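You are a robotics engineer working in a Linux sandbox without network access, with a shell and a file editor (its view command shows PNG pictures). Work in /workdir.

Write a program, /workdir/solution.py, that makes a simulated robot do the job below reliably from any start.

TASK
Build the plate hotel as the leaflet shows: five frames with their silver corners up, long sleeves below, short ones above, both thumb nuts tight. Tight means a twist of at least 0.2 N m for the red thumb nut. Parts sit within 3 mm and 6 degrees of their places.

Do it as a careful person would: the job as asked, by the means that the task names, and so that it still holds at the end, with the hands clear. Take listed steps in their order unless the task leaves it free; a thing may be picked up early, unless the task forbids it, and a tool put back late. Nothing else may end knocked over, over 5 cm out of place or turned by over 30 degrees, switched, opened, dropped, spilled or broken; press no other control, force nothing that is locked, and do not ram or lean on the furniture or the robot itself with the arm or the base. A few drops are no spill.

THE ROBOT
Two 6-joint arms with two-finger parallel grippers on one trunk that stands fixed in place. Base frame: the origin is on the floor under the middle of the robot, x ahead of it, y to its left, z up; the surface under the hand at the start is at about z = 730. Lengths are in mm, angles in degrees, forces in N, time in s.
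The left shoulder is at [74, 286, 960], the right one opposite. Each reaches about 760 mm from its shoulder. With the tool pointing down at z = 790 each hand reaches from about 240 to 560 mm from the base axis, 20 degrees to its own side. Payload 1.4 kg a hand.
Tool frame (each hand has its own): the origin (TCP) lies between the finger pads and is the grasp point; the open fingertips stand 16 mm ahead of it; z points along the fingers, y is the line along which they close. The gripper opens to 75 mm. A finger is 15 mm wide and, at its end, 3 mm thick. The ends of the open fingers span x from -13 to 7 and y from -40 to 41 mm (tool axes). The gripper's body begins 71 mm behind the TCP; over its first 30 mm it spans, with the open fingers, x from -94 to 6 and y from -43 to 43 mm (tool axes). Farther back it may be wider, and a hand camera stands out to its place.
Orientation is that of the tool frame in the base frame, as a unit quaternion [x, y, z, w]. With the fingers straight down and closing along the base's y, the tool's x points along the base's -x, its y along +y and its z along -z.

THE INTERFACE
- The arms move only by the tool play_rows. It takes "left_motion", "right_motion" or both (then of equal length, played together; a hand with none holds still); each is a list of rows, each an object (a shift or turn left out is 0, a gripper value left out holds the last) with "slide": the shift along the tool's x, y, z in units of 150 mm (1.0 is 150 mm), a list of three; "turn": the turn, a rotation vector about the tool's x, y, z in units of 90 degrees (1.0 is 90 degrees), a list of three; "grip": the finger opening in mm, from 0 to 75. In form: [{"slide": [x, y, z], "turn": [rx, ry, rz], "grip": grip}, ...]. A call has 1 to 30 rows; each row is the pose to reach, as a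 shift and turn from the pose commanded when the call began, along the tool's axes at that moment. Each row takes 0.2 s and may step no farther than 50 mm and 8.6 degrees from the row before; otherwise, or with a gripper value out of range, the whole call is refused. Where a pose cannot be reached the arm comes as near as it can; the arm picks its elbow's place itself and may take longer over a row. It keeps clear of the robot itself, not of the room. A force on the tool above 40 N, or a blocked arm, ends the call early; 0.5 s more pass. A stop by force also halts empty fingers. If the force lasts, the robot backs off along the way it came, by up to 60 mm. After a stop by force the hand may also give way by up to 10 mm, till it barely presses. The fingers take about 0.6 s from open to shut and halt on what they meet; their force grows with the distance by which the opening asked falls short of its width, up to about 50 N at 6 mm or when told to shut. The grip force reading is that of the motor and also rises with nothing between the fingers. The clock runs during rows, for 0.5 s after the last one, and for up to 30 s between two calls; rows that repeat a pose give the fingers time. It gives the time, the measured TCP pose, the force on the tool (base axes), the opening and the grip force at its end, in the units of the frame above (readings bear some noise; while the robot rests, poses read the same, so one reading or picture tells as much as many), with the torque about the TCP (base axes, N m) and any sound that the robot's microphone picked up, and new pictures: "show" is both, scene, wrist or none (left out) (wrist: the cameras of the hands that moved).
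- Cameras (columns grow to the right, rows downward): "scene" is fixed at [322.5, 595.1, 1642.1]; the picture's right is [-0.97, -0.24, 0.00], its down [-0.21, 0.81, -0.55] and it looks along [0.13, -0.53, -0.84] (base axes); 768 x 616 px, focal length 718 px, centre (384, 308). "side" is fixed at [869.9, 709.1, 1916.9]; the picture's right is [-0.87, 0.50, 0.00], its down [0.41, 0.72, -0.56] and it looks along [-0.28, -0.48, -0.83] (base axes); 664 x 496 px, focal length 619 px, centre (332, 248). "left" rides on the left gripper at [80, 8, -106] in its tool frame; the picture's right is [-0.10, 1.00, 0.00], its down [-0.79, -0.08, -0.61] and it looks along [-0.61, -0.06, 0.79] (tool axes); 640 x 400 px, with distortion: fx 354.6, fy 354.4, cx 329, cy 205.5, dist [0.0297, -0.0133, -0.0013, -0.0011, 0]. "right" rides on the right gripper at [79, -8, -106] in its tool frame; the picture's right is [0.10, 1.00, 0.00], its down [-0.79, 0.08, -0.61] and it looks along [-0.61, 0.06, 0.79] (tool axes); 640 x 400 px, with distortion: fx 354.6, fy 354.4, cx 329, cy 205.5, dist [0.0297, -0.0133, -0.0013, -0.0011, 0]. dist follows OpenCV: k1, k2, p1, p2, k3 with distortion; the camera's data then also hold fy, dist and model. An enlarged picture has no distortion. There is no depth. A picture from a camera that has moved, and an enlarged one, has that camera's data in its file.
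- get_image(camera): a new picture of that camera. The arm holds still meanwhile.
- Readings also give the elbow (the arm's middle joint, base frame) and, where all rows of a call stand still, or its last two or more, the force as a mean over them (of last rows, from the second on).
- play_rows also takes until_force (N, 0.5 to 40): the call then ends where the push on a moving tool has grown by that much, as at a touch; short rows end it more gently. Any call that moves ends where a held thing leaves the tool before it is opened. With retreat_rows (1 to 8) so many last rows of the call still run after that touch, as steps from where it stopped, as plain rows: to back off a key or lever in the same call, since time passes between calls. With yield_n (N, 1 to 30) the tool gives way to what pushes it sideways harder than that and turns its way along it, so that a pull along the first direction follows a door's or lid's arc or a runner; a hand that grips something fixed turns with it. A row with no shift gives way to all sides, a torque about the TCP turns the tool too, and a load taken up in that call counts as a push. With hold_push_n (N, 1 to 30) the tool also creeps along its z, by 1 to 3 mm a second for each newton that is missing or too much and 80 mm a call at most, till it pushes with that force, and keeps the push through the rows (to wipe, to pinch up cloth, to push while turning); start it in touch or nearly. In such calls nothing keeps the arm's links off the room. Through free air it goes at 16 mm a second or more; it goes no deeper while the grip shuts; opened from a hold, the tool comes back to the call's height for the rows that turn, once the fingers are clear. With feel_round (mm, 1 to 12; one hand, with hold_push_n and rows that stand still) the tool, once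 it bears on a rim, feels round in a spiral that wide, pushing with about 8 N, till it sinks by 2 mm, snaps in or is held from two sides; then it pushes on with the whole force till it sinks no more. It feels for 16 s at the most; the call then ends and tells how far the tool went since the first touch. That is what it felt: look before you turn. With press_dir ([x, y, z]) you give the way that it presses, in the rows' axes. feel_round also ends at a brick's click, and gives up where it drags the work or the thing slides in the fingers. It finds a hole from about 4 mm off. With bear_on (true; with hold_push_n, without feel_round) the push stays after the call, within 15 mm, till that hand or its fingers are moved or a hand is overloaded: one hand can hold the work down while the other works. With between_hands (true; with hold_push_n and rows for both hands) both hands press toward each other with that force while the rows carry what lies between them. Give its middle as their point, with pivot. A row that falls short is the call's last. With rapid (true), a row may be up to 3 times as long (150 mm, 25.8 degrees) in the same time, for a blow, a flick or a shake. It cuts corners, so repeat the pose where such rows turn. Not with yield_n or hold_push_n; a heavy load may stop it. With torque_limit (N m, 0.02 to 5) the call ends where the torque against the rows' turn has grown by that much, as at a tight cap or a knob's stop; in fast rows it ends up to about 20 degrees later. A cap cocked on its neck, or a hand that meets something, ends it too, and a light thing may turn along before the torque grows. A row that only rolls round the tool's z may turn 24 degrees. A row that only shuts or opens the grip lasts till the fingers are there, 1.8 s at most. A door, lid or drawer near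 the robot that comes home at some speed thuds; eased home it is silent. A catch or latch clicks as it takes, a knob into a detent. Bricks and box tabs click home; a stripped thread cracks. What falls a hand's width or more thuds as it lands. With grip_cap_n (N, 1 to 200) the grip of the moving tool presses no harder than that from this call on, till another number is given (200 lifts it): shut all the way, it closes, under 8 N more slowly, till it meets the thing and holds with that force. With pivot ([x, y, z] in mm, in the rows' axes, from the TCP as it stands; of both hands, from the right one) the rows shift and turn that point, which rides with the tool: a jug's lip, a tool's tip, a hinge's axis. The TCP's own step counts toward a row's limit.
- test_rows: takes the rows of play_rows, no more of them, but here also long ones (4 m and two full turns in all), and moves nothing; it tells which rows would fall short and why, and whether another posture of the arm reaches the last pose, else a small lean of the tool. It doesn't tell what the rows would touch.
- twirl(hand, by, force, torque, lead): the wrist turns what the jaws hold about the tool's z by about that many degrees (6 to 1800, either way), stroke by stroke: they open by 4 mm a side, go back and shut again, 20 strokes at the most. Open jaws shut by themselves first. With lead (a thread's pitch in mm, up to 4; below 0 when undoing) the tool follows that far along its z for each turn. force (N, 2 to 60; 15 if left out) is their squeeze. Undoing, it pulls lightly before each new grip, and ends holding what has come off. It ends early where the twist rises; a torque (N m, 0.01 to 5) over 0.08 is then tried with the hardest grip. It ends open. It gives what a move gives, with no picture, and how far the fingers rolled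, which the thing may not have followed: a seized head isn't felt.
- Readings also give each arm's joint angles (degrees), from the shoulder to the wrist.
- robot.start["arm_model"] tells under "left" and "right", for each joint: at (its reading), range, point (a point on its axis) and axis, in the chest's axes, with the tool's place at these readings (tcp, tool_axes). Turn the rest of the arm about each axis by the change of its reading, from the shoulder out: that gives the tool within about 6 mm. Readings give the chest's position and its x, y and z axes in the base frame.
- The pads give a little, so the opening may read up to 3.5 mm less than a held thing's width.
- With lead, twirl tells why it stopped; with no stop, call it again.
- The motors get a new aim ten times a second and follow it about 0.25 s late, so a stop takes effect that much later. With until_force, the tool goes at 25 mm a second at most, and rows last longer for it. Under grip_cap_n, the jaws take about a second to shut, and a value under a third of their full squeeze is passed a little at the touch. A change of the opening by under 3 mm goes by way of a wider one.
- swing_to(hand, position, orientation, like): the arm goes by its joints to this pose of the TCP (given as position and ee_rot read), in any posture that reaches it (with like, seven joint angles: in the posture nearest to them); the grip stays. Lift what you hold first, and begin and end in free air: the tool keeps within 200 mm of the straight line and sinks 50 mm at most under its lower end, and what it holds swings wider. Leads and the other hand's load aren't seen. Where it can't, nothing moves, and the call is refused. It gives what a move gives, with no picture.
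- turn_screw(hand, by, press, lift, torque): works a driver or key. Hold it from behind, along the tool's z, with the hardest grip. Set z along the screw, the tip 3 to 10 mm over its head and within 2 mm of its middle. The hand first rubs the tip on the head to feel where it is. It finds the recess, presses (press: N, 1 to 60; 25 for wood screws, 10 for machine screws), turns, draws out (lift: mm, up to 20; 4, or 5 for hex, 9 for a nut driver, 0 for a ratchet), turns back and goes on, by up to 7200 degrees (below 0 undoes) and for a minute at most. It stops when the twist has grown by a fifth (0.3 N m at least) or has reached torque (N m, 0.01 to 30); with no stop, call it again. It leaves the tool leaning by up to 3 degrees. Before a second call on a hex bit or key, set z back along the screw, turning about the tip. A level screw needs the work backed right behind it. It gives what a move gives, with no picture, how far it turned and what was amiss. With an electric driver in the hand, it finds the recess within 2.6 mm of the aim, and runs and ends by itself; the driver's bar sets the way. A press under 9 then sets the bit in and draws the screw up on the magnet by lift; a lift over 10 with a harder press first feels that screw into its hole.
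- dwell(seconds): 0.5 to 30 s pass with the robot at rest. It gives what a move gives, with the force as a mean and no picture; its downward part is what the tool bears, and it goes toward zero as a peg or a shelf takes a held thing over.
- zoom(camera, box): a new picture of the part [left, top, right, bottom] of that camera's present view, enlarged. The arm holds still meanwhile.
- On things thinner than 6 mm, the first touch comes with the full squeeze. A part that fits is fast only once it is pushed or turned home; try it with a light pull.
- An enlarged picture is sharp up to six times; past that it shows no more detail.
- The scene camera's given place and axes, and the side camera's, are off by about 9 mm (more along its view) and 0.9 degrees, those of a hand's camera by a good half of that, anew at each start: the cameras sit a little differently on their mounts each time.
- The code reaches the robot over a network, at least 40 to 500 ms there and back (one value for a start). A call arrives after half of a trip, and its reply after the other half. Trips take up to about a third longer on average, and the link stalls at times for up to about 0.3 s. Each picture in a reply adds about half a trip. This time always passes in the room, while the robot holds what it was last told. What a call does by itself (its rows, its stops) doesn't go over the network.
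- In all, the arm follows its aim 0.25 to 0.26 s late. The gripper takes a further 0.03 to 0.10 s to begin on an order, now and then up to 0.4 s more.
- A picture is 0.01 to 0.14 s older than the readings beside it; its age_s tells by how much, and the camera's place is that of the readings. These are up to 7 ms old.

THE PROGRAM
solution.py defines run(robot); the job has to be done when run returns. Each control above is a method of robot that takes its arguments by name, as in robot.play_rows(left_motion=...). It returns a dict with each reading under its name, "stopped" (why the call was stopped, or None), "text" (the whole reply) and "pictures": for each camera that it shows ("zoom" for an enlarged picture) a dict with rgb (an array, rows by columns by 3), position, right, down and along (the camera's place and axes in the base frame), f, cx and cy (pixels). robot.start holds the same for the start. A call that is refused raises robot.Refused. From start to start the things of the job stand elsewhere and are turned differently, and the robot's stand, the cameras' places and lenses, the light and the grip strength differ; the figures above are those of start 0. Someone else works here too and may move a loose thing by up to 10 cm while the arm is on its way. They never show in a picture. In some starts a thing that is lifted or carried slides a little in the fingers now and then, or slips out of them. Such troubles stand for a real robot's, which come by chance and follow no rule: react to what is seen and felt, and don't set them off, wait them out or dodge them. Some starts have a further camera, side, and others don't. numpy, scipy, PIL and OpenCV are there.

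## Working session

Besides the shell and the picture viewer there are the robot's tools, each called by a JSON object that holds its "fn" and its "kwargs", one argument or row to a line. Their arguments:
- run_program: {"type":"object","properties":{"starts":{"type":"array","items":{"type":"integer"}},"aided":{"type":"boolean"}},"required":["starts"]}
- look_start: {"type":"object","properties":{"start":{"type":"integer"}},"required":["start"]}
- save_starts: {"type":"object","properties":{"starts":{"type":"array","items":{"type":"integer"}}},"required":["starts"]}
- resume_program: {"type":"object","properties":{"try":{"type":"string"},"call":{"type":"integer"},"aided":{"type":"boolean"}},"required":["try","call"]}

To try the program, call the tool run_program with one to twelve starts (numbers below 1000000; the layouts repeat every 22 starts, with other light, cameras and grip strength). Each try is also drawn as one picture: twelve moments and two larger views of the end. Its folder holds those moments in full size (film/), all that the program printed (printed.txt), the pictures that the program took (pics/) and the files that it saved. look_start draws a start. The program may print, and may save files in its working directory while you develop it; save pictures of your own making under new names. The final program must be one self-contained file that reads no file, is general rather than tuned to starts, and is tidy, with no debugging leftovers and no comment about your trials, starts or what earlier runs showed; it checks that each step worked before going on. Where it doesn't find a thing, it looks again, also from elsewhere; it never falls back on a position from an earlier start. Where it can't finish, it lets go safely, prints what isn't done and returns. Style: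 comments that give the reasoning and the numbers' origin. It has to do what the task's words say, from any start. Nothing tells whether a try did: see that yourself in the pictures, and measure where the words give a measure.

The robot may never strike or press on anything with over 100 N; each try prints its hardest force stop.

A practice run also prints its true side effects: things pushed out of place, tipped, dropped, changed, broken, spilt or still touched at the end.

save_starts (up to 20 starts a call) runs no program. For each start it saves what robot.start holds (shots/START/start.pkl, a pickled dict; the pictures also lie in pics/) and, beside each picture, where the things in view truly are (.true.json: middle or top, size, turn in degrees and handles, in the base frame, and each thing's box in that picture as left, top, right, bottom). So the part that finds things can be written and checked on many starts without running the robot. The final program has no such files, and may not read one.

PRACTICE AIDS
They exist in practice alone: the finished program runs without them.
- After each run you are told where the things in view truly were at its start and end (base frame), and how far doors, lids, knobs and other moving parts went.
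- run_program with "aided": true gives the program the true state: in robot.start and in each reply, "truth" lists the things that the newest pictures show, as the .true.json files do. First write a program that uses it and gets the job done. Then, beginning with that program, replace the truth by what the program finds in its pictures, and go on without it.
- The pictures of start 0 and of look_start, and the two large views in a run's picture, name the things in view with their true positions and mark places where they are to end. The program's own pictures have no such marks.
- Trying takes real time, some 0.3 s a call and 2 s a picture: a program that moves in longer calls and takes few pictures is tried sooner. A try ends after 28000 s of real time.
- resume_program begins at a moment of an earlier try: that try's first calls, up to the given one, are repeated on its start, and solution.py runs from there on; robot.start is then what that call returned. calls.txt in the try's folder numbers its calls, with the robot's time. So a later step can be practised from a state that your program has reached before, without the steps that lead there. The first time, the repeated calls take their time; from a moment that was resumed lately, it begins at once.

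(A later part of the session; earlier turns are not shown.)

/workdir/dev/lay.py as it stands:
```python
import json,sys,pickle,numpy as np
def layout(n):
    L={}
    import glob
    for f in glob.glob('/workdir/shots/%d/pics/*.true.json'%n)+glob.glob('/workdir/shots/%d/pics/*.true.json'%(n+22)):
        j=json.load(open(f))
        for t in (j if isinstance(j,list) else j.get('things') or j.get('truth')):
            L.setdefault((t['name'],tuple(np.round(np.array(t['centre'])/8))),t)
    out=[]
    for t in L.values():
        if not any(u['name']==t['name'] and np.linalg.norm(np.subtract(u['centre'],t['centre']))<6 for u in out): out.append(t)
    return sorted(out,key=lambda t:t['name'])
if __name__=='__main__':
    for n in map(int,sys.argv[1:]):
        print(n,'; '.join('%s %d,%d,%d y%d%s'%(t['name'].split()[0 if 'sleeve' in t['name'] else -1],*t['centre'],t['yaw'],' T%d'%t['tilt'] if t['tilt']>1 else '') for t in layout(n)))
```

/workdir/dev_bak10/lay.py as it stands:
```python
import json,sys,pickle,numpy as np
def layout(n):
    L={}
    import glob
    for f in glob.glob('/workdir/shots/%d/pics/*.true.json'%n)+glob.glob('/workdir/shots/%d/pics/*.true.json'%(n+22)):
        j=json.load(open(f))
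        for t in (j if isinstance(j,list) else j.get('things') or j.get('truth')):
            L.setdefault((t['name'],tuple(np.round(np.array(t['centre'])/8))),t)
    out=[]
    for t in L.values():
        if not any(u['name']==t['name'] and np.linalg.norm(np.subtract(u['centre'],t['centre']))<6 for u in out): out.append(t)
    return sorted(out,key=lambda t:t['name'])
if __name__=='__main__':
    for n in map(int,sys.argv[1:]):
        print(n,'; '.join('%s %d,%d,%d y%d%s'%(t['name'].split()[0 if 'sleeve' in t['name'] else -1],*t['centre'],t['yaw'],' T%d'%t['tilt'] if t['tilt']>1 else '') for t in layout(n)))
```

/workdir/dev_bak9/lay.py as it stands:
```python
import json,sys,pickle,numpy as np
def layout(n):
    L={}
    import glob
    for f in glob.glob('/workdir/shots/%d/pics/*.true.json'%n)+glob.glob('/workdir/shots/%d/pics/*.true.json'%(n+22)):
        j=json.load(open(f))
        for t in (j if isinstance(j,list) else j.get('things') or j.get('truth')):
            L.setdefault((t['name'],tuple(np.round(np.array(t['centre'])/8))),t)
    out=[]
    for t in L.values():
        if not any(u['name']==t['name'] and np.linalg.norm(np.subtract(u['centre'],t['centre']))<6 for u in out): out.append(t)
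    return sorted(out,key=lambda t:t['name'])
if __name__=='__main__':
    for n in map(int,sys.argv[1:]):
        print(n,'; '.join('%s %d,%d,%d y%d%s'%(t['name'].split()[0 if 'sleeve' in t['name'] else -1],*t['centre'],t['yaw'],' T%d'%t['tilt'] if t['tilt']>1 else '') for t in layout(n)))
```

```bash
cd /workdir; cat dev/m5.py; cat dev/dbg.py; cat dev/hook_48.py dev/hook_52.py dev/hook_74.py dev/hook_32.py
```

```text
# ---------------------------------------------------------------- finding things

CELL = 3.5
GROUND = np.stack(np.meshgrid(np.arange(170, 920, CELL), np.arange(-640, 600, CELL), TABLE + 7, indexing='ij'), -1)[:, :, 0]
# The peg plate lies across the table, right in front of the robot.
PLATE_AREA = (GROUND[..., 0] > 230) & (GROUND[..., 0] < 560) & (abs(GROUND[..., 1]) < 180)


@lru_cache(None)
def stencils(kind):
    """Yaws, and for each a flat part from above: weights that sum to 1 where it is dark, to -1 next to that."""
    shape, steps = SHAPES[kind], np.arange(-38, 39) * CELL
    X = np.stack(np.meshgrid(steps, steps, shape.height, indexing='ij'), -1)[:, :, 0]
    yaws, out = np.arange(84, 97, 2) * DEG if kind == 'plate' else np.arange(24) * np.pi / 24, []
    for yaw in yaws:
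        d = shape.distance(X @ about(2, yaw))
        dark, light = d == 0, (d > 3) & (d < 18)
        if kind == 'plate':
            dark = (d > 0) & (d < CELL)
            light = (d < 14) & ~dark
        out.append(np.float32(dark / dark.sum() - light / light.sum()))
    return yaws, out


def flat_guesses(view, eye, hidden, kind):
    """Poses at which the picture, laid onto the table, looks like a flat part of this kind."""
    X = apply(inv(eye), GROUND)
    uv = view.px(X)
    known = view.inside(uv) & (X[..., 2] > 50) & (sample(np.float32(hidden), uv) == 0)
    if known.sum() < 500:
        return []
    level = sample(view.mix('dark'), uv)
    level = np.uint8(np.where(known, level, np.percentile(level[known], 60)))
    if kind == 'plate':
        # It is hardly lighter than the table, but a thin dark seam runs round it.
        like = np.clip(cv2.morphologyEx(level, cv2.MORPH_BLACKHAT, np.ones((5, 5))) / (level + 1.) / .1, 0, 1)
    else:
        table = cv2.blur(cv2.dilate(cv2.medianBlur(level, 7), np.ones((41, 41))), (41, 41))
        like = np.clip((.75 - level / (table + 1.)) / .25, 0, 1) - .5
    yaws, masks = stencils(kind)
    scores = np.array([cv2.filter2D(np.float32(like * known), -1, mask) for mask in masks])
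    best = scores.max(0)
    likely = (best > .25) & PLATE_AREA if kind == 'plate' else best > .55
    peaks = sorted(np.argwhere(likely & (best == cv2.dilate(best, np.ones((17, 17))))), key=lambda p: -best[tuple(p)])
    return [flat(*GROUND[i, j, :2], yaws[scores[:, i, j].argmax()]) for i, j in peaks[:6]]


def blobs(view, colour):
    """Convex outlines of the patches of a colour."""
    patches = cv2.findContours(view.patches(colour), cv2.RETR_EXTERNAL, cv2.CHAIN_APPROX_NONE)[0]
    return [np.float32(cv2.convexHull(p)[:, 0]) for p in patches if cv2.contourArea(p) > 25]


def barrel_guesses(view, eye, hidden, kind, floor):
    """Poses, standing or lying, that explain the patches of a small part's colour."""
    shape, found = SHAPES[kind], []
    # A sleeve is alike at both ends; a nut may also lie the other way round, or on its head.
    turns = np.r_[[np.eye(3)], about(2, np.arange(12) * np.pi / 12) @ about(1, np.pi / 2)]
    turns = np.r_[turns, turns @ about(0, np.pi)] if kind == 'nut' else turns
    for blob in blobs(view, shape.colour):
        moments = cv2.moments(blob)
        middle = np.array([moments['m10'], moments['m01']]) / moments['m00']
        ray, options = eye[:3, :3] @ view.ray(middle), []
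        if ray[2] > -.2 or hidden[int(middle[1]), int(middle[0])] or not view.inside(blob, 2).all():
            continue
        for R in turns:
            rise = shape.height / 2 if abs(R[2, 2]) > .5 else shape.radius
            at = lambda z: eye[:3, 3] + ray * (z + rise - eye[2, 3]) / ray[2]
            T = pose(at(floor(at(TABLE + 3))) - shape.height / 2 * R[:, 2], R)
            drawn = cv2.convexHull(np.float32(view.px(apply(inv(eye) @ T, np.concatenate(shape.hulls)))))
            common = cv2.intersectConvexConvex(drawn, blob)[0]
            # Most parts stand, so standing wins a near tie.
            options.append((common / (cv2.contourArea(drawn) + moments['m00'] - common) + .03 * (R[2, 2] > .5), T))
        overlap, T = max(options, key=lambda o: o[0])
        if overlap > .6:
            found.append(T)
    return found


KIT = {'base': 1, 'frame': 5, 'long': 4, 'short': 4, 'nut': 2}
SINGLE = ('plate', 'base')


class World(Belief):
    """The belief, kept in step with what pictures show: parts turn up, move and vanish."""

    def __init__(self, arms):
        super().__init__(arms)
        self.fallen, self.wary = set(), False

    def middle(self, part):
        return apply(self.where(part), [0, 0, part.shape.height / 2])

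    def lose(self, part):
        self.forget(part)
        self.fallen.add(part.kind)
        self.wary = True

    def missing(self):
        """The kinds of which fewer are known than there should be."""
        return [kind for kind, count in {'plate': 1, **KIT}.items() if sum(p.kind == kind for p in self.parts) < count]

    def room(self):
        """The peg plate's place, by which the table and all around it are known; None till it is found."""
        plates = self.loose('plate')
        return flat(*self.where(plates[0])[:2, 3], wrap(yaw_of(self.where(plates[0])) + np.pi / 2, np.pi)) if plates else None

    def on_table(self, p, margin=0.):
        """The table as measured from the peg plate, less the corner in which the leaflet stands."""
        x, y, _ = np.moveaxis(apply(inv(self.room()), p), -1, 0)
        return (x > margin - 125) & (abs(y) < 490 - margin) & (x < np.where(y > -130 - margin, 335, 500) - margin)

    def floor(self, p):
        """Height of what lies under a point: the table, or the top of a flat thing."""
        return max([TABLE] + [TABLE + part.shape.height for part in self.loose(*SINGLE)
                              if (abs(apply(inv(self.where(part)), p)[:2]) < part.shape.bounds[:2, 1]).all()])

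    def survey(self, view):
        """Measure all parts in a view, and look for new ones.  Gives the parts that it showed."""
        eye, seen = self.where(view), []
        # Large near parts go first: they set the camera's pose right for the small ones.
        for part in sorted(self.parts, key=lambda p: (p.shape.colour != 'dark', norm(self.middle(p) - eye[:3, 3]))):
            if part.holder is None or part.holder in SIGN:
                fit = self.see(view, part)
                if fit.taken or fit.share > .35 and self.trace_down(view, part):
                    seen.append(part)
                    part.votes = min(part.votes + 1, 2)
                elif fit.share > .6 and seen and part.holder is None:
                    part.votes = max(part.votes - 1, 0)
        for kind in ('plate', *KIT):
            if kind not in SINGLE or not any(p in seen or p.votes == 2 for p in self.loose(kind)):
                seen += self.discover(view, kind, seen)
        self.parts = [p for p in self.parts if p.votes > 0 or p.kind in SINGLE]
        return seen

    def trace_down(self, view, part):
        """Whether a loose flat part is seen near where it was believed to be: it may have been pushed."""
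        if part.holder is not None or part.shape.colour != 'dark':
            return False
        before = self.P.copy()
        self.loosen(part, 12, .5, 7, .05)
        seen = self.see(view, part, .75).taken
        self.P = self.P if seen else before
        return seen

    def discover(self, view, kind, seen):
        """Add the parts of a kind that a view shows besides those seen; each replaces what was thought to be there."""
        eye, found, small = self.where(view), [], isinstance(SHAPES[kind], Barrel)
        known = [p for p in self.parts if p.kind != 'plate' and (p in seen or p.holder is not None)]
        hidden = np.isfinite(self.depths(view, [p for p in known if p.shape.colour == SHAPES[kind].colour]))
        # A part that has fallen may have come to rest on another, higher and aslant.
        up, tilt = (6, 4) if kind in self.fallen else (1.5, 1.5) if small else (.1, .05)

        def replaced(old, T):
            if old in known + found or old.kind in SINGLE:
                return old.kind == kind and kind in SINGLE
            return isinstance(old.shape, Barrel) == small and norm(self.middle(old) - T[:3, 3]) < (20 if small else 70)

        for T in barrel_guesses(view, eye, hidden, kind, self.floor) if small else flat_guesses(view, eye, hidden, kind):
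            if self.room() is not None and not self.on_table(T[:3, 3], -25):
                continue
            part, before = Part(kind), self.parts
            self.parts = [old for old in before if not replaced(old, T)]
            self.put(part, T, (40, up, 10, tilt))
            if not self.see(view, part, .72, self.doubt(part, 4, max(up, 1), 4, max(tilt, 1))).taken:
                self.parts = before
            elif kind in SINGLE:
                self.restack(part)
                return [part]
            else:
                found.append(part)
        return found

    def restack(self, base):
        """What was stacked on a base that has been found anew goes with it, each part on the rod that it was on."""
        for part in self.stack() if base.kind == 'base' else ():
            if self.where(base)[:3, 0] @ self.where(part.holder)[:3, 0] < 0:
                part.rest = pose(R=about(2, np.pi)) @ part.rest
            part.holder = base

    def stack(self):
        return [p for p in self.parts if isinstance(p.holder, Part)]

    def turned_over(self, view, part):
        """Whether a view fits a part clearly better the other way up; if so, that is believed from now on."""
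        T, hidden = self.relation(view, part)[0], self.cover(view, part)
        over = pose([0, 0, part.shape.bounds[2, 1]], about(0, np.pi))
        same, other = (Fit(view, part.shape, T @ turn, self.doubt(part, 3, 1.5, 2, 1.5), hidden, True).sharp
                       for turn in (np.eye(4), over))
        say('  way up', part.kind, same, other)  # DEV
        if other > same + .06:
            self.put(part, self.where(part) @ over, (5, 2, 2, 2))
        return other > same + .06


import pickle,time,os
np.set_printoptions(precision=2,suppress=True,linewidth=220,legacy='1.25')
LOG=[];NPIC=[0];FITS=[];TRUTH=[];NOW=[0];T0=time.process_time()
OUT=[None]
def say(*a):
    if OUT[0] is None: OUT[0]=open('say.txt','w')
    print('%6.1f'%NOW[0],*[round(float(x),2) if isinstance(x,(float,np.floating)) else x for x in a],file=OUT[0],flush=True)
def log(rig):
    NOW[0]=rig.reply['t']
    LOG.append(dict(t=rig.reply['t'],stopped=rig.reply['stopped'],**{s:dict(q=a.q,cmd=a.command,way=a.way,lead=a.lead(a.q),open=a.opening,load=a.load,moved=a.moved,F=rig.reply[s+'_ft_force'],M=rig.reply[s+'_wrist_torque']) for s,a in rig.arms.items()}))
    txt=rig.reply['text']
    for w in ('thud','crack','click','short','Sound','sound'):
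        if w in txt: say('  TEXT',txt[max(0,txt.find(w)-60):txt.find(w)+140].replace('\n',' | '));break
def finish(job):
    pickle.dump(LOG,open('log.pkl','wb'));say('END cpu',time.process_time()-T0);print('stack',len(job.world.stack()),'tight',job.tight,'t',job.reply['t'])
KIND={'hotel base':'base','plate frame':'frame','long sleeve':'long','short sleeve':'short','red thumb nut':'nut'}
HALFH={'base':107,'frame':9,'long':20,'short':12,'nut':8,'plate':3}
def show(rig,view,name=''):
    B=rig.world
    txt=' '.join('%s%s%.2f/%.2f'%('rod' if isinstance(f,RodFit) else p.kind[:2],'' if f.taken else '!',f.good,f.share) for p,f in FITS if f.share>.15 and (name or p.holder in SIGN or not f.taken))
    draw(B,view,view.camera+name)
    if TRUTH and (name or view.camera in SIGN):
        for k,e,t in compare(B,TRUTH,True)[0]:
            if e is not None and (k=='base' or t['centre'][2]>775): txt+=' |%s %s'%(k,e)
    say('    pic',NPIC[0],view.camera,name,txt)
def draw(B,view,name=None,hulls=False,save=True):
    im=cv2.resize((255*(view.rgb/255.)**.7).astype(np.uint8),None,fx=2,fy=2,interpolation=cv2.INTER_CUBIC)
    if hulls: im[cv2.resize(np.uint8(np.isfinite(B.depths(view,[]))),None,fx=2,fy=2)>0,0]=200
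    for p,f in FITS:
        if not hasattr(f,'trace'): continue
        uv=f.trace.uv if hasattr(f,'rod') else view.px(apply(f.T,f.trace.X))
        for u,m in zip(uv,f.met): cv2.circle(im,tuple(int(v) for v in (u*2+.5)*16),16,((0,255,0) if f.taken else (255,160,0)) if m else (255,0,0),-1,cv2.LINE_AA,4)
        cv2.putText(im,'%s %.2f/%.2f'%(p.kind[:2],f.good,f.share),tuple(int(v) for v in uv.mean(0)*2+[12,-12]),0,.5,(255,0,255),1,cv2.LINE_AA)
    FITS.clear()
    if save: NPIC[0]+=1;cv2.imwrite('d%03d_%s.jpg'%(NPIC[0],name or view.camera),im[...,::-1],[cv2.IMWRITE_JPEG_QUALITY,75])
    return im
def compare(B,truth,held=False):
    """match parts to truth; returns text"""
    out=[];left=[p for p in B.parts if not held or p.kind=='base' or p.holder in SIGN]
    for t in truth:
        k=KIND.get(t['name']);L=[p for p in left if p.kind==k]
        d=lambda p:apply(B.where(p),[0,0,HALFH[k]])-t['centre']
        p=min(L,key=lambda p:norm(d(p))) if L else None
        if p is None or norm(d(p))>(15 if held else 40): out.append((k,None,t));continue
        left.remove(p);T=B.where(p)
        out.append((k,np.r_[d(p),wrap(yaw_of(T)/DEG-t['yaw'],180) if k in('frame','base') else np.arccos(abs(T[2,2]))/DEG-t['tilt']],t))
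    return out,[p for p in left if p.kind!='plate']

import sys,types,copy
CALLS=[0];STOP=[99]
class counted:
    def __init__(s,r): s.r=r
    def __getattr__(s,n):
        v=getattr(s.r,n)
        if n in('start','Refused'): return v
        def f(**k):
            CALLS[0]+=1;return v(**k)
        return f
def nut_truth(job,side):
    if not TRUTH or not os.path.exists('/workdir/dev/nuttruth'): return ''
    r=job.robot.get_image(camera=side);t=[t for t in r.get('truth') or [] if 'nut' in t['name'] and t['centre'][2]>900]
    return [(x['centre'][2],x['yaw']) for x in t]
def my_start(): return os.getcwd().split('start')[-1].split('_')[0]
def as_module():
    m=types.ModuleType('sol');m.__dict__.update(globals());sys.modules['sol']=m
    for c in list(globals().values()):
        if isinstance(c,type) and c.__name__ in('Arm','Planner','Part','View','Slab','Barrel','Hold','Grasp'): c.__module__='sol'
def keep_state(job,fine):
    if job.robot.__class__.__name__!='counted': return
    as_module();d={k:v for k,v in vars(job).items() if k not in('robot','reply')}
    d['views']={k:copy.copy(v) for k,v in job.views.items()}
    for v in d['views'].values(): v.rgb,v.mixes=None,{}
    say('STATE',CALLS[0],len(job.world.stack()),fine)
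    pickle.dump((d,CALLS[0],fine),open('state_%d.pkl'%CALLS[0],'wb'))
    if len(job.world.stack())>=STOP[0] or os.path.exists('/workdir/dev/stop') or os.path.exists('stop'): raise SystemExit
def restore(job):
    if not job.reply['t']>0: return False
    as_module();d,CALLS[0],job.was_fine=pickle.load(open(dict(l.split() for l in open('/workdir/dev/resume.txt'))[my_start()],'rb'));vars(job).update(d)
    job.note(job.reply);NOW[0]=job.reply['t']
    for p in job.world.parts: p.shape=SHAPES[p.kind]
    vars(job.world).setdefault('wary',False);job.world.failed_holds=[];job.hold=job.hold
    return True
def hooked(job):
    f='/workdir/dev/hook_%s.py'%my_start()
    if os.path.exists(f): exec(open(f).read(),globals());hook(job)
def drop_once(offset,yaw=0.,about_x=0.):
    old=Job.drop_on
    def f(self,side,holes,tips):
        Job.drop_on=old;w=self.world;T=w.where(w.held(side))
        self.go(side,self.placing(side,T@pose([about_x,0,0],about(2,yaw*DEG))@pose([-about_x,0,0])@pose(offset)),5)
        self.grip([side],self.arms[side].opening+20);self.rise(side,30,15);self.grip([side],0);say('INJECTED');raise Mishap('injected drop')
    Job.drop_on=f
def resumed(job):
    if not job.was_fine: job.recover()
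def hook(job): STOP[0]=6
def hook(job): STOP[0]=1;ORDER[0]='nut';drop_once([3.5,0,-2])
def hook(job):
    old=Job.step;n=[0]
    def step(self):
        n[0]+=1;w=self.world
        if w.missing() and not self.searched: return self.search('frame')
        far=max(w.loose('frame'),key=lambda p:min(bearing(s,w.middle(p))[0] for s in SIGN));say('far',w.middle(far),bearing('right',w.middle(far))[0])
        if bearing('right',w.middle(far))[0]<600 or n[0]>5: raise SystemExit
        H=[h for h in w.fetching(far) if h.grasp.use=='tow']
        if n[0]<3 and H and bearing('right',w.middle(far))[0]>690: return self.tow(H[0])
        self.fetch(far,['right'],[])
    Job.step=step;w=job.world
    oldr=Job.get_ready
    def ready(self): oldr(self);self.world.site=self.world.where(self.world.base())
    Job.get_ready=ready
def hook(job): STOP[0]=1;drop_once([0,0,-2],2.4,84)
```

```bash
cd /workdir; sed -n 255,569p dev/m3.py
```

```text
        self.normal = d[:, ::-1] * [1, -1] / (norm(d)[:, None] + 1e-9)
        steps = np.diag([.1] * 3 + [1e-3] * 3)
        self.flow = np.stack([(view.px(apply(T @ twist(e), self.X)) - self.uv) / e.sum() for e in steps], -1)
        self.J = np.einsum('nk,nkj->nj', self.normal, self.flow)


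def rough_fit(view, shape, trace, S):
    """Grid search along the three ways in which the outline is least sure; S is the pose's covariance."""
    L = np.linalg.cholesky(S)
    pick = np.linspace(0, len(trace.X) - 1, min(len(trace.X), 90)).astype(int)
    flow = trace.flow[pick] @ L
    power, modes = np.linalg.eigh(np.einsum('nki,nkj->ij', flow, flow) / len(pick))
    sigma, modes = np.sqrt(power[-3:]), modes[:, -3:]
    if sigma[-1] < 1.5:
        return np.zeros(6), 4.
    step = max(2., sigma[-1] / 6)
    axes = [np.arange(-n, n + 1) * step / s for s, n in zip(sigma, 3.2 * sigma // step)]
    grid = np.stack(np.meshgrid(*axes), -1).reshape(-1, 3)
    grid = grid[norm(grid) < 3.3]
    image = view.mix(shape.colour)
    image = np.log(image + 30) if shape.colour == 'dark' else image / 60
    slope = np.dstack(np.gradient(cv2.GaussianBlur(image, (0, 0), .8 * step))[::-1]) * step
    found = sample(slope, trace.uv[pick] + np.einsum('nkj,gj->gnk', flow @ modes, grid))
    score = np.clip((found * trace.normal[pick]).sum(-1), -.1, .2).mean(1) - .001 * norm(grid) ** 2
    return L @ modes @ grid[score.argmax()], 2.5 * step


def edge_offsets(view, shape, trace, reach, shaded):
    """How far outward of each outline point the picture's edge lies, and its strength."""
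    s = np.arange(-reach - 1, reach + 1.01, .5)
    level = sample(view.mix(shape.colour), trace.uv[:, None] + s[:, None] * trace.normal[:, None])
    merit = slope = level[:, 2:] - level[:, :-2]
    if shape.colour == 'dark':
        # Where a part meets the table its shadow smears the edge outward; the relative slope is truer.
        slope = np.where(shaded[:, None], slope * 80 / (10 + level[:, 1:-1]), slope)
        merit = slope / (30 + level[:, :-2])
    i = (merit * np.exp(-.5 * (s[1:-1] / (reach + 1)) ** 2))[:, 1:-1].argmax(1) + 1
    row = np.arange(len(i))
    for _ in range(2):
        i = np.clip(i + (slope[row, i + 1] > slope[row, i]) - (slope[row, i - 1] > slope[row, i]), 1, len(s) - 4)
    a, b, c = slope[row, i - 1], slope[row, i], slope[row, i + 1]
    return s[1:-1][i] + .5 * np.clip(.5 * (a - c) / np.minimum(a - 2 * b + c, -1e-3), -1, 1), b


class Fit:
    """A shape fitted to a picture's edges, from pose T with covariance S.

    It holds the pose found, the information H and pull g that the edges alone give about it,
    the share of the outline that is in sight, how much of that met an edge (sharp), and that with allowances (good)."""

    def __init__(self, view, shape, T, S, hidden, resting):
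        trace = Trace(view, shape, T, hidden)
        self.sharp, self.good, self.share = 0., 0., trace.share
        if len(trace.X) < 12:
            return
        jump, reach = rough_fit(view, shape, trace, S)
        self.T, bloom, grain = T @ twist(jump), 0., view.grain(T)
        # The last unknown is by how many pixels blur and glare shift all edges outward.
        prior = np.diag([0.] * 6 + [1 / .3 ** 2])
        prior[:6, :6] = np.linalg.inv(S)
        for reach in np.geomspace(reach, 2.5 * grain + 1, 5):
            trace = Trace(view, shape, self.T, hidden)
            if len(trace.X) < 12:
                return
            shaded = ~trace.top & resting
            offset, strength = edge_offsets(view, shape, trace, reach, shaded)
            J, step = np.c_[trace.J, np.ones(len(offset))], np.zeros(7)
            trust = (strength > 4) * np.where(shaded, .15, 1) / grain ** 2
            away = np.r_[untwist(inv(T) @ self.T), bloom]
            for width in (.4, .25, .18):
                miss = offset - bloom - J @ step
                w = trust / (1 + (miss / (reach * width)) ** 2)
                H = J.T @ (w[:, None] * J)
                step = np.linalg.solve(H + prior, J.T @ (w * (offset - bloom)) - prior @ away)
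            miss = offset - bloom - J @ step
            self.T, bloom = self.T @ twist(step[:6]), bloom + step[6]
        # Neighbouring edge points err alike, so four count as one.
        self.H = (H[:6, :6] - np.outer(H[6, :6], H[6, :6]) / (H[6, 6] + prior[6, 6])) / 4
        self.g = J[:, :6].T @ (w * miss) / 4
        met = (strength > 4) & (abs(miss) < 1.6 * grain)
        self.met, self.trace = met, trace  # DEV
        if met.sum() >= 12:
            # Before black, a part may show no sharp edge.  A black one is then given the benefit of the doubt,
            # a coloured one if its colour ends about there.
            image = view.patches(shape.colour) if isinstance(shape, Barrel) else view.mix(shape.colour)
            inner, outer = (sample(image, trace.uv + k * (1.5 + 2 * grain) * trace.normal) for k in BOTH)
            mute = inner > outer if isinstance(shape, Barrel) else (shape.colour == 'dark') & (
                np.maximum(inner, outer) < .65 * np.median(inner[met]) + .35 * np.median(outer[met]))
            self.sharp, self.good = met.mean(), met.sum() / (len(met) - .75 * (mute & ~met).sum())


class RodFit:
    """The like for a rod.  Steel may be lighter or darker than what lies behind it, so the rod is
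    found as the straight line along which short pieces show two sharp edges, its width apart."""

    def __init__(self, view, shape, T, S, hidden, resting):
        trace = Trace(view, shape, T, hidden)
        self.good, self.share, self.T = 0., trace.share, T
        if len(trace.X) < 12:
            return
        side = np.sign(trace.normal @ trace.normal[0])
        J, z = trace.J * side[:, None], trace.X[:, 2]
        reach = 3.5 * np.sqrt(np.einsum('ni,ij,nj->n', J, S, J).max()) + 2
        s = np.arange(-reach, reach, .25)
        level = sample(view.mix('steel'), trace.uv[:, None] + s[:, None] * (trace.normal * side[:, None])[:, None])
        slope, piece = np.gradient(level, .25, axis=1), (ROD_TOP - 3 - z) // 8
        pieces = [[(piece == k) & (side == u) for u in BOTH] for k in np.unique(piece)]
        pieces = [p for p in pieces if min(map(np.sum, p)) >= 4]
        if not pieces:
            return
        edges = np.sqrt([[norm(slope[m].mean(0)) for m in p] for p in pieces])
        rows = np.array([J[a | b].mean(0) for a, b in pieces])
        # The line may slant only as far as the rod's lean is in doubt.
        slant = 3 * np.sqrt((rows[-1] - rows[0]) @ S @ (rows[-1] - rows[0])) + .01
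        t = np.array([z[a | b].mean() for a, b in pieces])
        t = (t - t.mean()) / max(np.ptp(t), 1)
        lines = s[:, None, None] + np.linspace(-slant, slant, 21)[:, None] * t
        met = np.array([[np.interp(lines[..., k], s, e, 0, 0) for e in pair] for k, pair in enumerate(edges)])
        score = np.minimum(met, 5).mean((0, 1)) + .2 * met.mean((0, 1)) - .4 * (s[:, None] / reach) ** 2
        i, j = np.unravel_index(score.argmax(), score.shape)
        rival = score[abs(s - s[i]) > 3 * view.grain(T) + 1].max(initial=0)
        self.good = (met[..., i, j].min(1) > 1.5).mean() * (score[i, j] > 1.12 * rival)
        w = 1 / view.grain(T) ** 2 * min(1, 4 / len(rows))
        self.H, self.g = w * rows.T @ rows, w * rows.T @ lines[i, j]
        trace.uv = trace.uv + np.interp(-z, -np.array([z[a | b].mean() for a, b in pieces]), lines[i, j])[:, None] * trace.normal * side[:, None]; self.trace, self.met, self.rod = trace, np.ones(len(z), bool), (score[i, j], rival, lines[i, j])  # DEV


# ---------------------------------------------------------------- what is where

class Part:
    """A thing on the table.  Its pose is `rest` with the filter's twist, relative to its holder:
    a hand's side, the base that it is stacked on, or None for the room."""

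    def __init__(self, kind):
        self.kind, self.shape, self.votes = kind, SHAPES.get(kind), 1
        self.rest, self.holder = np.eye(4), None


def adjoint(T):
    """Turns a twist in the frame T into one in the outer frame."""
    R = T[:3, :3]
    return np.block([[R, np.cross(T[:3, 3], R.T).T], [0 * R, R]])


# No fit is trusted beyond FLOOR.  STRAY is what the arm model misses at a joint, SAG how far a link bends per N m.
FLOOR = np.array([.12] * 3 + [.06 * DEG] * 3)
STRAY = np.array([.08, .08, .1, .12, .12, .12]) * DEG
SAG = np.array([0, 0, .5]) * DEG


class Belief:
    """One Kalman filter over the errors of arms and cameras and the poses of all parts."""

    def __init__(self, arms):
        self.arms, self.parts, self.slots = arms, [], {}
        self.x, self.P = np.zeros(0), np.zeros((0, 0))
        self.mounts, self.faded = {}, {}
        # The cameras' errors are those that the robot's description names.
        for camera in ('scene', 'side'):
            self.renew(camera, [7, 7, 15] + [.7 * DEG] * 3)
        for side in SIGN:
            self.renew(side, [3.5, 3.5, 7] + [.5 * DEG] * 3)
            self.renew((side, 'zero'), [1.5 * DEG] * 6)
            self.renew((side, 'sag'), [.15 * DEG, .25 * DEG, .4 * DEG])
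            self.renew((side, 'lash'), [.04 * DEG] * 6)
            self.renew((side, 'stray'), STRAY)

    def renew(self, key, sigma):
        """Start a block of the state afresh, at zero with these standard deviations."""
        if key not in self.slots:
            self.slots[key] = np.arange(len(sigma)) + len(self.x)
            self.x, self.P = np.pad(self.x, (0, len(sigma))), np.pad(self.P, (0, len(sigma)))
        i = self.slots[key]
        self.x[i], self.P[i], self.P[:, i] = 0, 0, 0
        self.P[i, i] = np.square(sigma)

    def doubt(self, part, across, up=0., yaw=0., tilt=0.):
        """Covariance in the part's own axes of a pose that is unsure by so many mm and degrees."""
        R = np.kron(np.eye(2), self.where(part)[:3, :3])
        return R.T @ np.diag(np.square([across, across, up, tilt * DEG, tilt * DEG, yaw * DEG])) @ R

    def loosen(self, part, *doubt):
        self.P[np.ix_(self.slots[part], self.slots[part])] += self.doubt(part, *doubt)

    def put(self, part, T, doubt, holder=None):
        part.rest, part.holder = inv(self.where(holder)) @ T, holder
        self.renew(part, np.zeros(6))
        self.loosen(part, *doubt)
        if part not in self.parts:
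            self.parts.append(part)

    def forget(self, part):
        self.parts = [p for p in self.parts if p is not part]

    def loose(self, *kinds):
        return [p for p in self.parts if p.holder is None and p.kind in kinds]

    def fade(self, side):
        """Let what the arm model misses fade as the posture changes."""
        q, i = self.arms[side].q, self.slots[side, 'stray']
        keep = np.exp(-norm(q - self.faded.get(side, q)) / (30 * DEG))
        self.faded[side] = q
        self.x[i] *= keep
        self.P[i] *= keep
        self.P[:, i] *= keep
        self.P[i, i] += (1 - keep ** 2) * STRAY ** 2

    def slack(self, side, q):
        """True joint angles less the read ones, apart from the play."""
        zero, sag, stray = (self.x[self.slots[side, k]] for k in ('zero', 'sag', 'stray'))
        return zero + stray + np.r_[0, SAG + sag, 0, 0] * self.arms[side].torques(q)

    def joints(self, side):
        arm = self.arms[side]
        return arm.q + self.slack(side, arm.q) + (self.x[self.slots[side, 'lash']] - LASH) * arm.play

    def where(self, thing):
        """True pose of a part, of a hand (given by its side) or of the camera that took a view."""
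        if thing is None:
            return np.eye(4)
        if thing in SIGN:
            return fk(thing, self.joints(thing))
        if isinstance(thing, View):
            given = self.where(thing.camera) @ self.mounts[thing.camera] if thing.camera in SIGN else thing.given
            return given @ twist(self.x[self.slots[thing.camera]])
        own = twist(self.x[self.slots[thing]]) if thing in self.slots else np.eye(4)
        return self.where(thing.holder) @ thing.rest @ own

    def sway(self, thing):
        """How that pose moves with the state, as twists in the room."""
        J = np.zeros((6, len(self.x)))
        if thing in SIGN:
            arm = self.arms[thing]
            places, axes = chain(thing, self.joints(thing))[1:]
            screws = np.c_[np.cross(places, axes), axes].T
            J[:, self.slots[thing, 'zero']] = J[:, self.slots[thing, 'stray']] = screws
            J[:, self.slots[thing, 'lash']] = screws * arm.play
            J[:, self.slots[thing, 'sag']] = (screws * arm.torques(arm.q))[:, 1:4]
        elif isinstance(thing, View):
            J = self.sway(thing.camera if thing.camera in SIGN else None)
            J[:, self.slots[thing.camera]] = adjoint(self.where(thing))
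        elif thing is not None:
            J = self.sway(thing.holder)
            if thing in self.slots:
                J[:, self.slots[thing]] = adjoint(self.where(thing))
        return J

    def relation(self, view, part):
        """A part's pose in a view's camera, and how it moves with the state."""
        T = self.where(part)
        return inv(self.where(view)) @ T, adjoint(inv(T)) @ (self.sway(part) - self.sway(view))

    def depths(self, view, parts):
        """Depth picture of these parts and of the robot."""
        hulls = [apply(T, h) for p in parts for T in [self.where(p)] for h in p.shape.hulls]
        hulls.append(corners(*TRUNK.ravel()))
        for side, arm in self.arms.items():
            T, joints, axes = chain(side, self.joints(side))
            hulls += [apply(T, h) for h in hand_hulls(side, arm.opening)[:8 if side == view.camera else None]]
            if side != view.camera:
                joints[5] -= 70 * axes[4]
                hulls += [np.concatenate([p + corners(*[-36, 36] * 3) for p in joints[i:i + 2]]) for i in range(1, 5)]
        back = inv(self.where(view))
        return view.depths([apply(back, h) for h in hulls])

    def cover(self, view, but):
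        """Gives a test of which points in the camera's frame are hidden by the robot or by other parts."""
        depth, eye = self.depths(view, []), self.where(view)
        others = [(inv(self.where(p)) @ eye, p.shape.boxes + [[-.7, .7], [-.7, .7], [0, 0]]) for p in self.parts if p is not but]

        def hidden(Y):
            out = depth[tuple(view.px(Y).round().astype(int).T[::-1])] < Y[:, 2]
            for T, boxes in others:
                out |= crossing(T[:3, 3], apply(T, Y), boxes).min(1) < 1 - 2 / Y[:, 2]
            return out
        return hidden

    def measure(self, view, part, shape, hidden, least, search=None):
        """Fit a shape at a part's pose; a good fit updates the state.  Gives the fit.

        `search` is the pose's covariance to search with, where that isn't the filter's."""
        for side in {view.camera, part.holder} & set(SIGN):
            self.fade(side)
        T, J = self.relation(view, part)
        floor = (FLOOR * (6 if part.kind == 'plate' else 1)) ** 2
        S = (J @ self.P @ J.T if search is None else search) + np.diag(floor)
        fit = (RodFit if isinstance(shape, Rod) else Fit)(view, shape, T, S, hidden, part.holder not in SIGN)
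        if fit.good < least and part.holder in SIGN:
            # The search may have caught on a like part behind the held one.
            fit = Fit(view, shape, T, S / 9, hidden, False)
        fit.taken = fit.good >= least
        FITS.append((part, fit))  # DEV
        if fit.taken:
            damp = np.linalg.inv(np.eye(6) + fit.H * floor)
            H, g, prior = damp @ fit.H, damp @ fit.g, self.x
            for _ in range(2):
                T, J = self.relation(view, part)
                gain = self.P @ J.T @ np.linalg.inv(np.eye(6) + H @ J @ self.P @ J.T)
                self.x = prior + gain @ (g - H @ (untwist(inv(fit.T) @ T) - J @ (self.x - prior)))
            self.P = self.P - gain @ (H @ J @ self.P)
            self.P = (self.P + self.P.T) / 2
        return fit

    def see(self, view, part, least=.6, search=None):
        return self.measure(view, part, part.shape, self.cover(view, part), least, search)

    def see_rod(self, view, base, end, foot):
        """Measure the rod at one end of the base, as far as it stands bare above `foot`."""
        return self.measure(view, base, Rod(end * SPAN, foot), self.cover(view, base), .5)

    def see_fingers(self, view):
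        """The fingers' shape is known, so their outline tells where the camera sits on the hand."""
        fingers = Part('fingers')
        fingers.holder = view.camera
        return self.measure(view, fingers, Fingers(self.arms[view.camera].opening), lambda Y: Y[:, 2] < 0, .6)
```

```bash
cd /workdir; grep -v "pic " runs/025_start48/say.txt | head -40; python3 dev/lay.py 4; cat dev/dry.py
```

```text
  43.8 STATE 26 0 True
  43.8 station 2 [ 578.92 -120.  ] 90.0 694.28 best 694.28 stay 1425.37 [('frame', array([ 578., -278.]), 6.0), ('long', array([761., -67.]), 187.0), ('short', array([ 656., -140.]), 3.0)]
  43.8 fetch to [380. -20. 730.] 45.0 0
  43.8 take short right [ 656.1  -139.77  729.78] cost 2.83 tilt 38.0 width 18.0 pitch 0 thread 36.0
  59.7    trim [ 0.98 -0.91  2.62] [-0.1  -0.27 -0.18]
  60.7    trim [-1.08 -0.91  1.32] [-0.15  0.43 -0.08]
  61.6    trim [-1.35 -0.54  1.18] [ 0.02  0.47 -0.17]
  62.4    trim [-1.36 -0.43  1.2 ] [ 0.19  0.53 -0.46]
  63.4   shut 16.8 52.1
  78.1 STATE 45 0 True
  78.1 station 2 [ 579.16 -120.  ] 90.0 674.31 best 674.31 stay 1427.16 [('frame', array([ 578., -277.]), 6.0), ('long', array([762., -66.]), 190.0)]
  78.1 fetch to [ 480. -380.  730.] -135.0 0
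  78.1 take frame right [ 577.99 -277.11  729.98] cost 6.21 tilt 40.01 width 47 pitch 0 thread 65.0
  87.0   way up frame 0.84 0.68
  91.2    trim [2.26 0.18 0.66] [-0.08 -0.57  0.1 ]
  92.7   shut 46.4 52.1
 105.9 STATE 61 0 True
 105.9 station 2 [ 578.71 -120.  ] 90.0 649.6 best 649.6 stay 1425.25 [('long', array([761., -66.]), 187.0)]
 105.9 MISHAP a frame cannot be fetched
 105.9 STATE 62 0 False
 125.2 STATE 65 0 True
 125.2 station 2 [ 578.71 -120.  ] 90.0 649.61 best 649.61 stay 1425.26 [('long', array([761., -66.]), 187.0)]
 125.2 MISHAP a frame cannot be fetched
 125.2 STATE 66 0 False
 125.2 STATE 68 0 True
 125.2 station 2 [ 578.71 -120.  ] 90.0 649.63 best 649.63 stay 1425.28 [('long', array([761., -66.]), 187.0)]
 125.2 MISHAP a frame cannot be fetched
 125.2 STATE 69 0 False
 125.2 STATE 71 0 True
 125.2 station 2 [ 578.71 -120.  ] 90.0 649.66 best 649.66 stay 1425.32 [('long', array([761., -66.]), 187.0)]
 125.2 MISHAP a frame cannot be fetched
 125.2 STATE 72 0 False
 125.2 STATE 74 0 True
 125.2 station 2 [ 578.71 -120.  ] 90.0 649.68 best 649.68 stay 1425.33 [('long', array([761., -66.]), 187.0)]
 125.2 MISHAP a frame cannot be fetched
 125.2 STATE 75 0 False
 125.2 STATE 77 0 True
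 125.2 station 2 [ 578.71 -120.  ] 90.0 649.7 best 649.7 stay 1425.36 [('long', array([761., -66.]), 188.0)]
 125.2 MISHAP a frame cannot be fetched
 125.2 STATE 78 0 False
4 base 602,-1,837 y-86; long 751,-75,750 y-103; long 430,-89,756 y31; long 380,93,750 y-137; long 449,-155,750 y46; frame 676,243,739 y-90; frame 757,-284,739 y-18; frame 561,256,739 y-92; frame 565,-283,739 y-94; frame 427,279,739 y-83; nut 509,-457,738 y-170; nut 406,-329,738 y-130; short 457,-275,742 y-122; short 385,-281,742 y-75; short 692,3,742 y121; short 645,-146,742 y-125
"""offline dry run: perfect arms, perfect belief"""
from env import *
import io,contextlib
g=build('m1','m2','m3','m5','m6','m4','m7','dbg');globals().update(g)
from lay import layout
g['show']=lambda *a:None
PLATE=[(409,30),(410,30),(410,30),(360,-70),(460,-20),(409,30),(360,30),(409,30),(410,30),(310,30),(409,-20),(360,-20),(409,30),(410,-70),(409,30),(409,30),(410,30),(360,-20),(360,30),(409,-70),(409,-20),(310,30)]
class F: taken=True
class Dry(Job):
    def __init__(s,n,seed=0):
        st=start(n)
        class R: start=st;Refused=KeyboardInterrupt
        super().__init__(R);w=s.world;s.rows=0;s.ev=[];s.worst=99;w.turned_over=lambda *a:False;s.tw=0
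        w.see=w.see_rod=lambda *a,**k:F;w.see_fingers=lambda v:F;w.survey=lambda v:list(w.parts);w.slack=lambda side,q:0*q
        w.put(Part('plate'),flat(*PLATE[n%22],np.pi/2),(0,));rng=np.random.default_rng(seed)
        L=layout(n%22);mv=rng.integers(len(L)) if seed else -1
        for i,t in enumerate(L):
            k=KIND[t['name']];c=np.array(t['centre'],float)
            R_=about(2,t['yaw']*DEG)
            if t['tilt']>45: R_=about(2,LY[n%22]*DEG)@about(1,np.pi/2)
            if k=='nut' and NUT: rng2=np.random.default_rng(n+i+NUT[0]);pit=rng2.choice([90,180]);R_=about(2,rng2.uniform(0,7))@about(1,pit*DEG);c[2]+=5.6*(pit==90);s.ev.append('[nut%d]'%pit)
            p=Part(k);w.put(p,pose(c-R_[:,2]*HALFH[k],R_),(0,))
            if i==mv: moved=p
        s.ready=False
        if seed:
            for _ in range(200):
                a=rng.uniform(0,7);T=shifted(w.where(moved),rng.uniform(50,100)*np.array([np.cos(a),np.sin(a),0]));T[2,3]-=w.floor(w.middle(moved))-TABLE if moved.kind!='base' else 0
                if w.on_table(apply(T,moved.shape.skin),15).all() and all(gap(spread(moved.shape.skin,T[None]),TOWER if o.kind=='base' else o.shape,w.where(o))[0]>12 and (moved.kind!='base' or gap(spread(o.shape.skin,w.where(o)[None]),TOWER,T)[0]>12) for o in w.parts if o is not moved) and min(bearing(x,T[:3,3])[0] for x in SIGN)<max(690,min(bearing(x,w.where(moved)[:3,3])[0] for x in SIGN)):
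                    w.put(moved,T,(0,));s.ev.append('[%s>%d,%d]'%(moved.kind,*T[:2,3]));break
    def get_ready(s):
        s.park(*SIGN)
        for side in SIGN:
            for place in LOOKOUTS: s.look_from(side,place)
            s.park(side)
    def attempt(s,a):
        ok=super().attempt(a)
        if not ok:
            s.ev.append('!')
            if s.ev.count('!')>4: raise SystemExit
        return ok
    def turn(s,side,held,foot,a,b,**o):
        super().turn(side,held,foot,a,b,**o);s.reply={**s.reply,side+'_wrist_torque':[0,0,.4*(s.arms[side].opening<30 and foot<202.1)]}
    def screw(s,nut,side): s.width=27.2;super().screw(nut,side)
    def take_charge(s,side): s.arms[side].astray=False
    def look(s,c): return s.views[c]
    def zoom(s,c,*a): return s.views[c]
    def follow(s,paths,grip=None,free=True,**o):
        for side,p in paths.items():
            p=np.array(p);s.rows+=len(p)+4
            if (p<LOW).any() or (p>HIGH).any(): say('LIMIT',side,(p.min(0)/DEG,p.max(0)/DEG));s.ev.append('LIMIT')
            s.arms[side].q=s.arms[side].command=p[-1]
            if grip is not None: s.arms[side].opening=grip
        NOW[0]=s.rows*.2
    def grip(s,sides,opening,**o):
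        for side in sides: s.arms[side].opening=opening or s.width
    def jiggle(s,*a): pass
    def lower(s,*a): pass
    def nudge(s,side,step): s.arms[side].q=s.arms[side].q+step
    def take(s,h): s.width=h.grasp.width;s.ev.append('%s%s%d'%(h.side[0].upper(),h.part.kind[0],round(np.arccos(-(h.stance@h.grasp.coming)[2,2])/DEG)));super().take(h)
    def set_down(s,*a): s.ev[-1]='('+s.ev[-1]+')';super().set_down(*a)
    def drag(s,way,h): T=way[-1];s.width=8;s.ev.append('BASE%d,%d,%d@%d,%d'%(*T[:2,3],yaw_of(T)/DEG,h[0].pad[2],h[1].pad[2]));super().drag(way,h)
NUT=[int(os.environ['NUT'])] if 'NUT' in os.environ else []
LY={0:0,1:0,6:0,12:0}
def lying_yaws():
    for n in LY:
        s=start(n+22 if n==12 else n);arms={k:Arm(k,s) for k in SIGN};B=World(arms);V={k:View(k,p) for k,p in s['pictures'].items()}
        for k in SIGN: B.mounts[k]=inv(arms[k].read_pose)@V[k].given;B.see_fingers(V[k])
        for k in ('scene','side','left','right'):
            if k in V: B.survey(V[k])
        print(n,[(p.kind,np.arctan2(*B.where(p)[1::-1,2])/DEG) for p in B.parts if abs(B.where(p)[2,2])<.7])
if __name__=='__main__':
    if sys.argv[1]=='y': lying_yaws();sys.exit()
    for a in sys.argv[1:]:
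        n,seed=(list(map(int,a.split(':')))+[0])[:2];g['OUT'][0]=open('/tmp/dry_%s.txt'%a,'w');t0=time.time();j=Dry(n,seed);buf=io.StringIO()
        try:
            with contextlib.redirect_stdout(buf): j.build()
        except SystemExit: pass
        print(a,'OK' if len(j.tight)==2 else 'FAIL',' '.join(set(l.split(':')[1] for l in buf.getvalue().splitlines())),'%ds cpu%d'%(j.rows*.2,time.time()-t0),' '.join(j.ev),flush=True)
```

```bash
cd /workdir; cat runs/025_start74/say.txt | cut -c1-260 | head -70
```

```text
   0.0     pic 1 scene  fi0.95/1.00 fi0.90/1.00 pl!0.39/0.80 pl!0.17/1.00
   0.0     pic 2 side  
   0.0     pic 3 right  sh!0.40/1.00 sh!0.00/1.00
   0.0     pic 4 left  
  11.4     pic 5 left  fi0.94/1.00 |base [-1.85 -3.41  0.03 -0.31]
  14.5     pic 6 left  fi0.95/1.00 |base [-1.32 -3.42  0.04 -0.32]
  18.2     pic 7 left  fi0.97/1.00 |base [-1.69 -3.87  0.04 -0.28]
  22.2     pic 8 left  fi0.92/1.00 ba!0.33/0.27 |base [-1.75 -3.72  0.04 -0.31]
  28.1     pic 9 right  fi0.93/1.00 ba!0.60/0.51
  31.3     pic 10 right  fi0.94/1.00 |base [ -5.48 -11.16   0.17  -0.42]
  35.0     pic 11 right  fi0.96/1.00
  39.0     pic 12 right  fi0.96/1.00 ba!0.00/0.32
  42.5     pic 13 scene  
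  42.5     pic 14 right  fi0.95/1.00
  42.5     pic 15 left  fi0.95/1.00
  42.5     pic 16 side  
  42.5 STATE 26 0 True
  42.5 far [ 753.76 -231.1   735.96] 697.18
  42.5 take frame right [ 753.76 -231.1   729.96] cost 46.94 tilt 49.0 width 47 pitch 0 tow 70.0
  50.0     pic 17 right  fi0.99/1.00 fr!0.00/0.58 fr!0.00/0.58
  50.0 MISHAP the frame is not where it was
  50.0 STATE 28 0 False
  56.0 STATE 31 0 True
  58.3     pic 18 left  fi0.95/1.00 fr!0.57/0.99 fr!0.70/0.99 fr!0.69/1.00
  58.3     pic 19 side  
  58.3     pic 20 scene  
  58.3 STATE 35 0 True
  58.3 far [ 758.98 -231.94  736.  ] 702.28
  58.3 fetch to [ 400. -300.  730.] -105.0 0
  58.3 take frame right [ 758.98 -231.94  730.  ] cost 34.06 tilt 45.0 width 47 pitch 0 fetch 70.33
  67.9     pic 21 right  fi0.99/1.00 fr!0.19/0.93 fr!0.20/0.93
  67.9 MISHAP the frame is not where it was
  67.9 STATE 38 0 False
  74.1 STATE 41 0 True
  76.4     pic 22 left  fi0.96/1.00 fr!0.59/0.99 fr!0.70/0.99 fr!0.71/1.00
  76.4     pic 23 side  
  76.4     pic 24 scene  
  76.4 STATE 45 0 True
  76.4 far [ 761.46 -231.55  736.  ] 704.79
  76.4 fetch to [ 400. -300.  730.] -105.0 0
  76.4 take frame right [ 761.46 -231.55  730.  ] cost 77.31 tilt 45.0 width 47 pitch 0 fetch 70.33
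  86.0     pic 25 right  fi0.95/1.00 fr!0.00/0.85 fr!0.00/0.85
  86.0 MISHAP the frame is not where it was
  86.0 STATE 48 0 False
  92.3 STATE 51 0 True
  94.5     pic 26 left  fi0.96/1.00 fr!0.57/0.99 fr!0.69/0.99 fr!0.69/1.00
  94.5     pic 27 side  
  94.5     pic 28 scene  
  94.5 STATE 55 0 True
  94.5 far [ 770.68 -229.09  736.  ] 714.21
  94.5 END cpu 22.38
```

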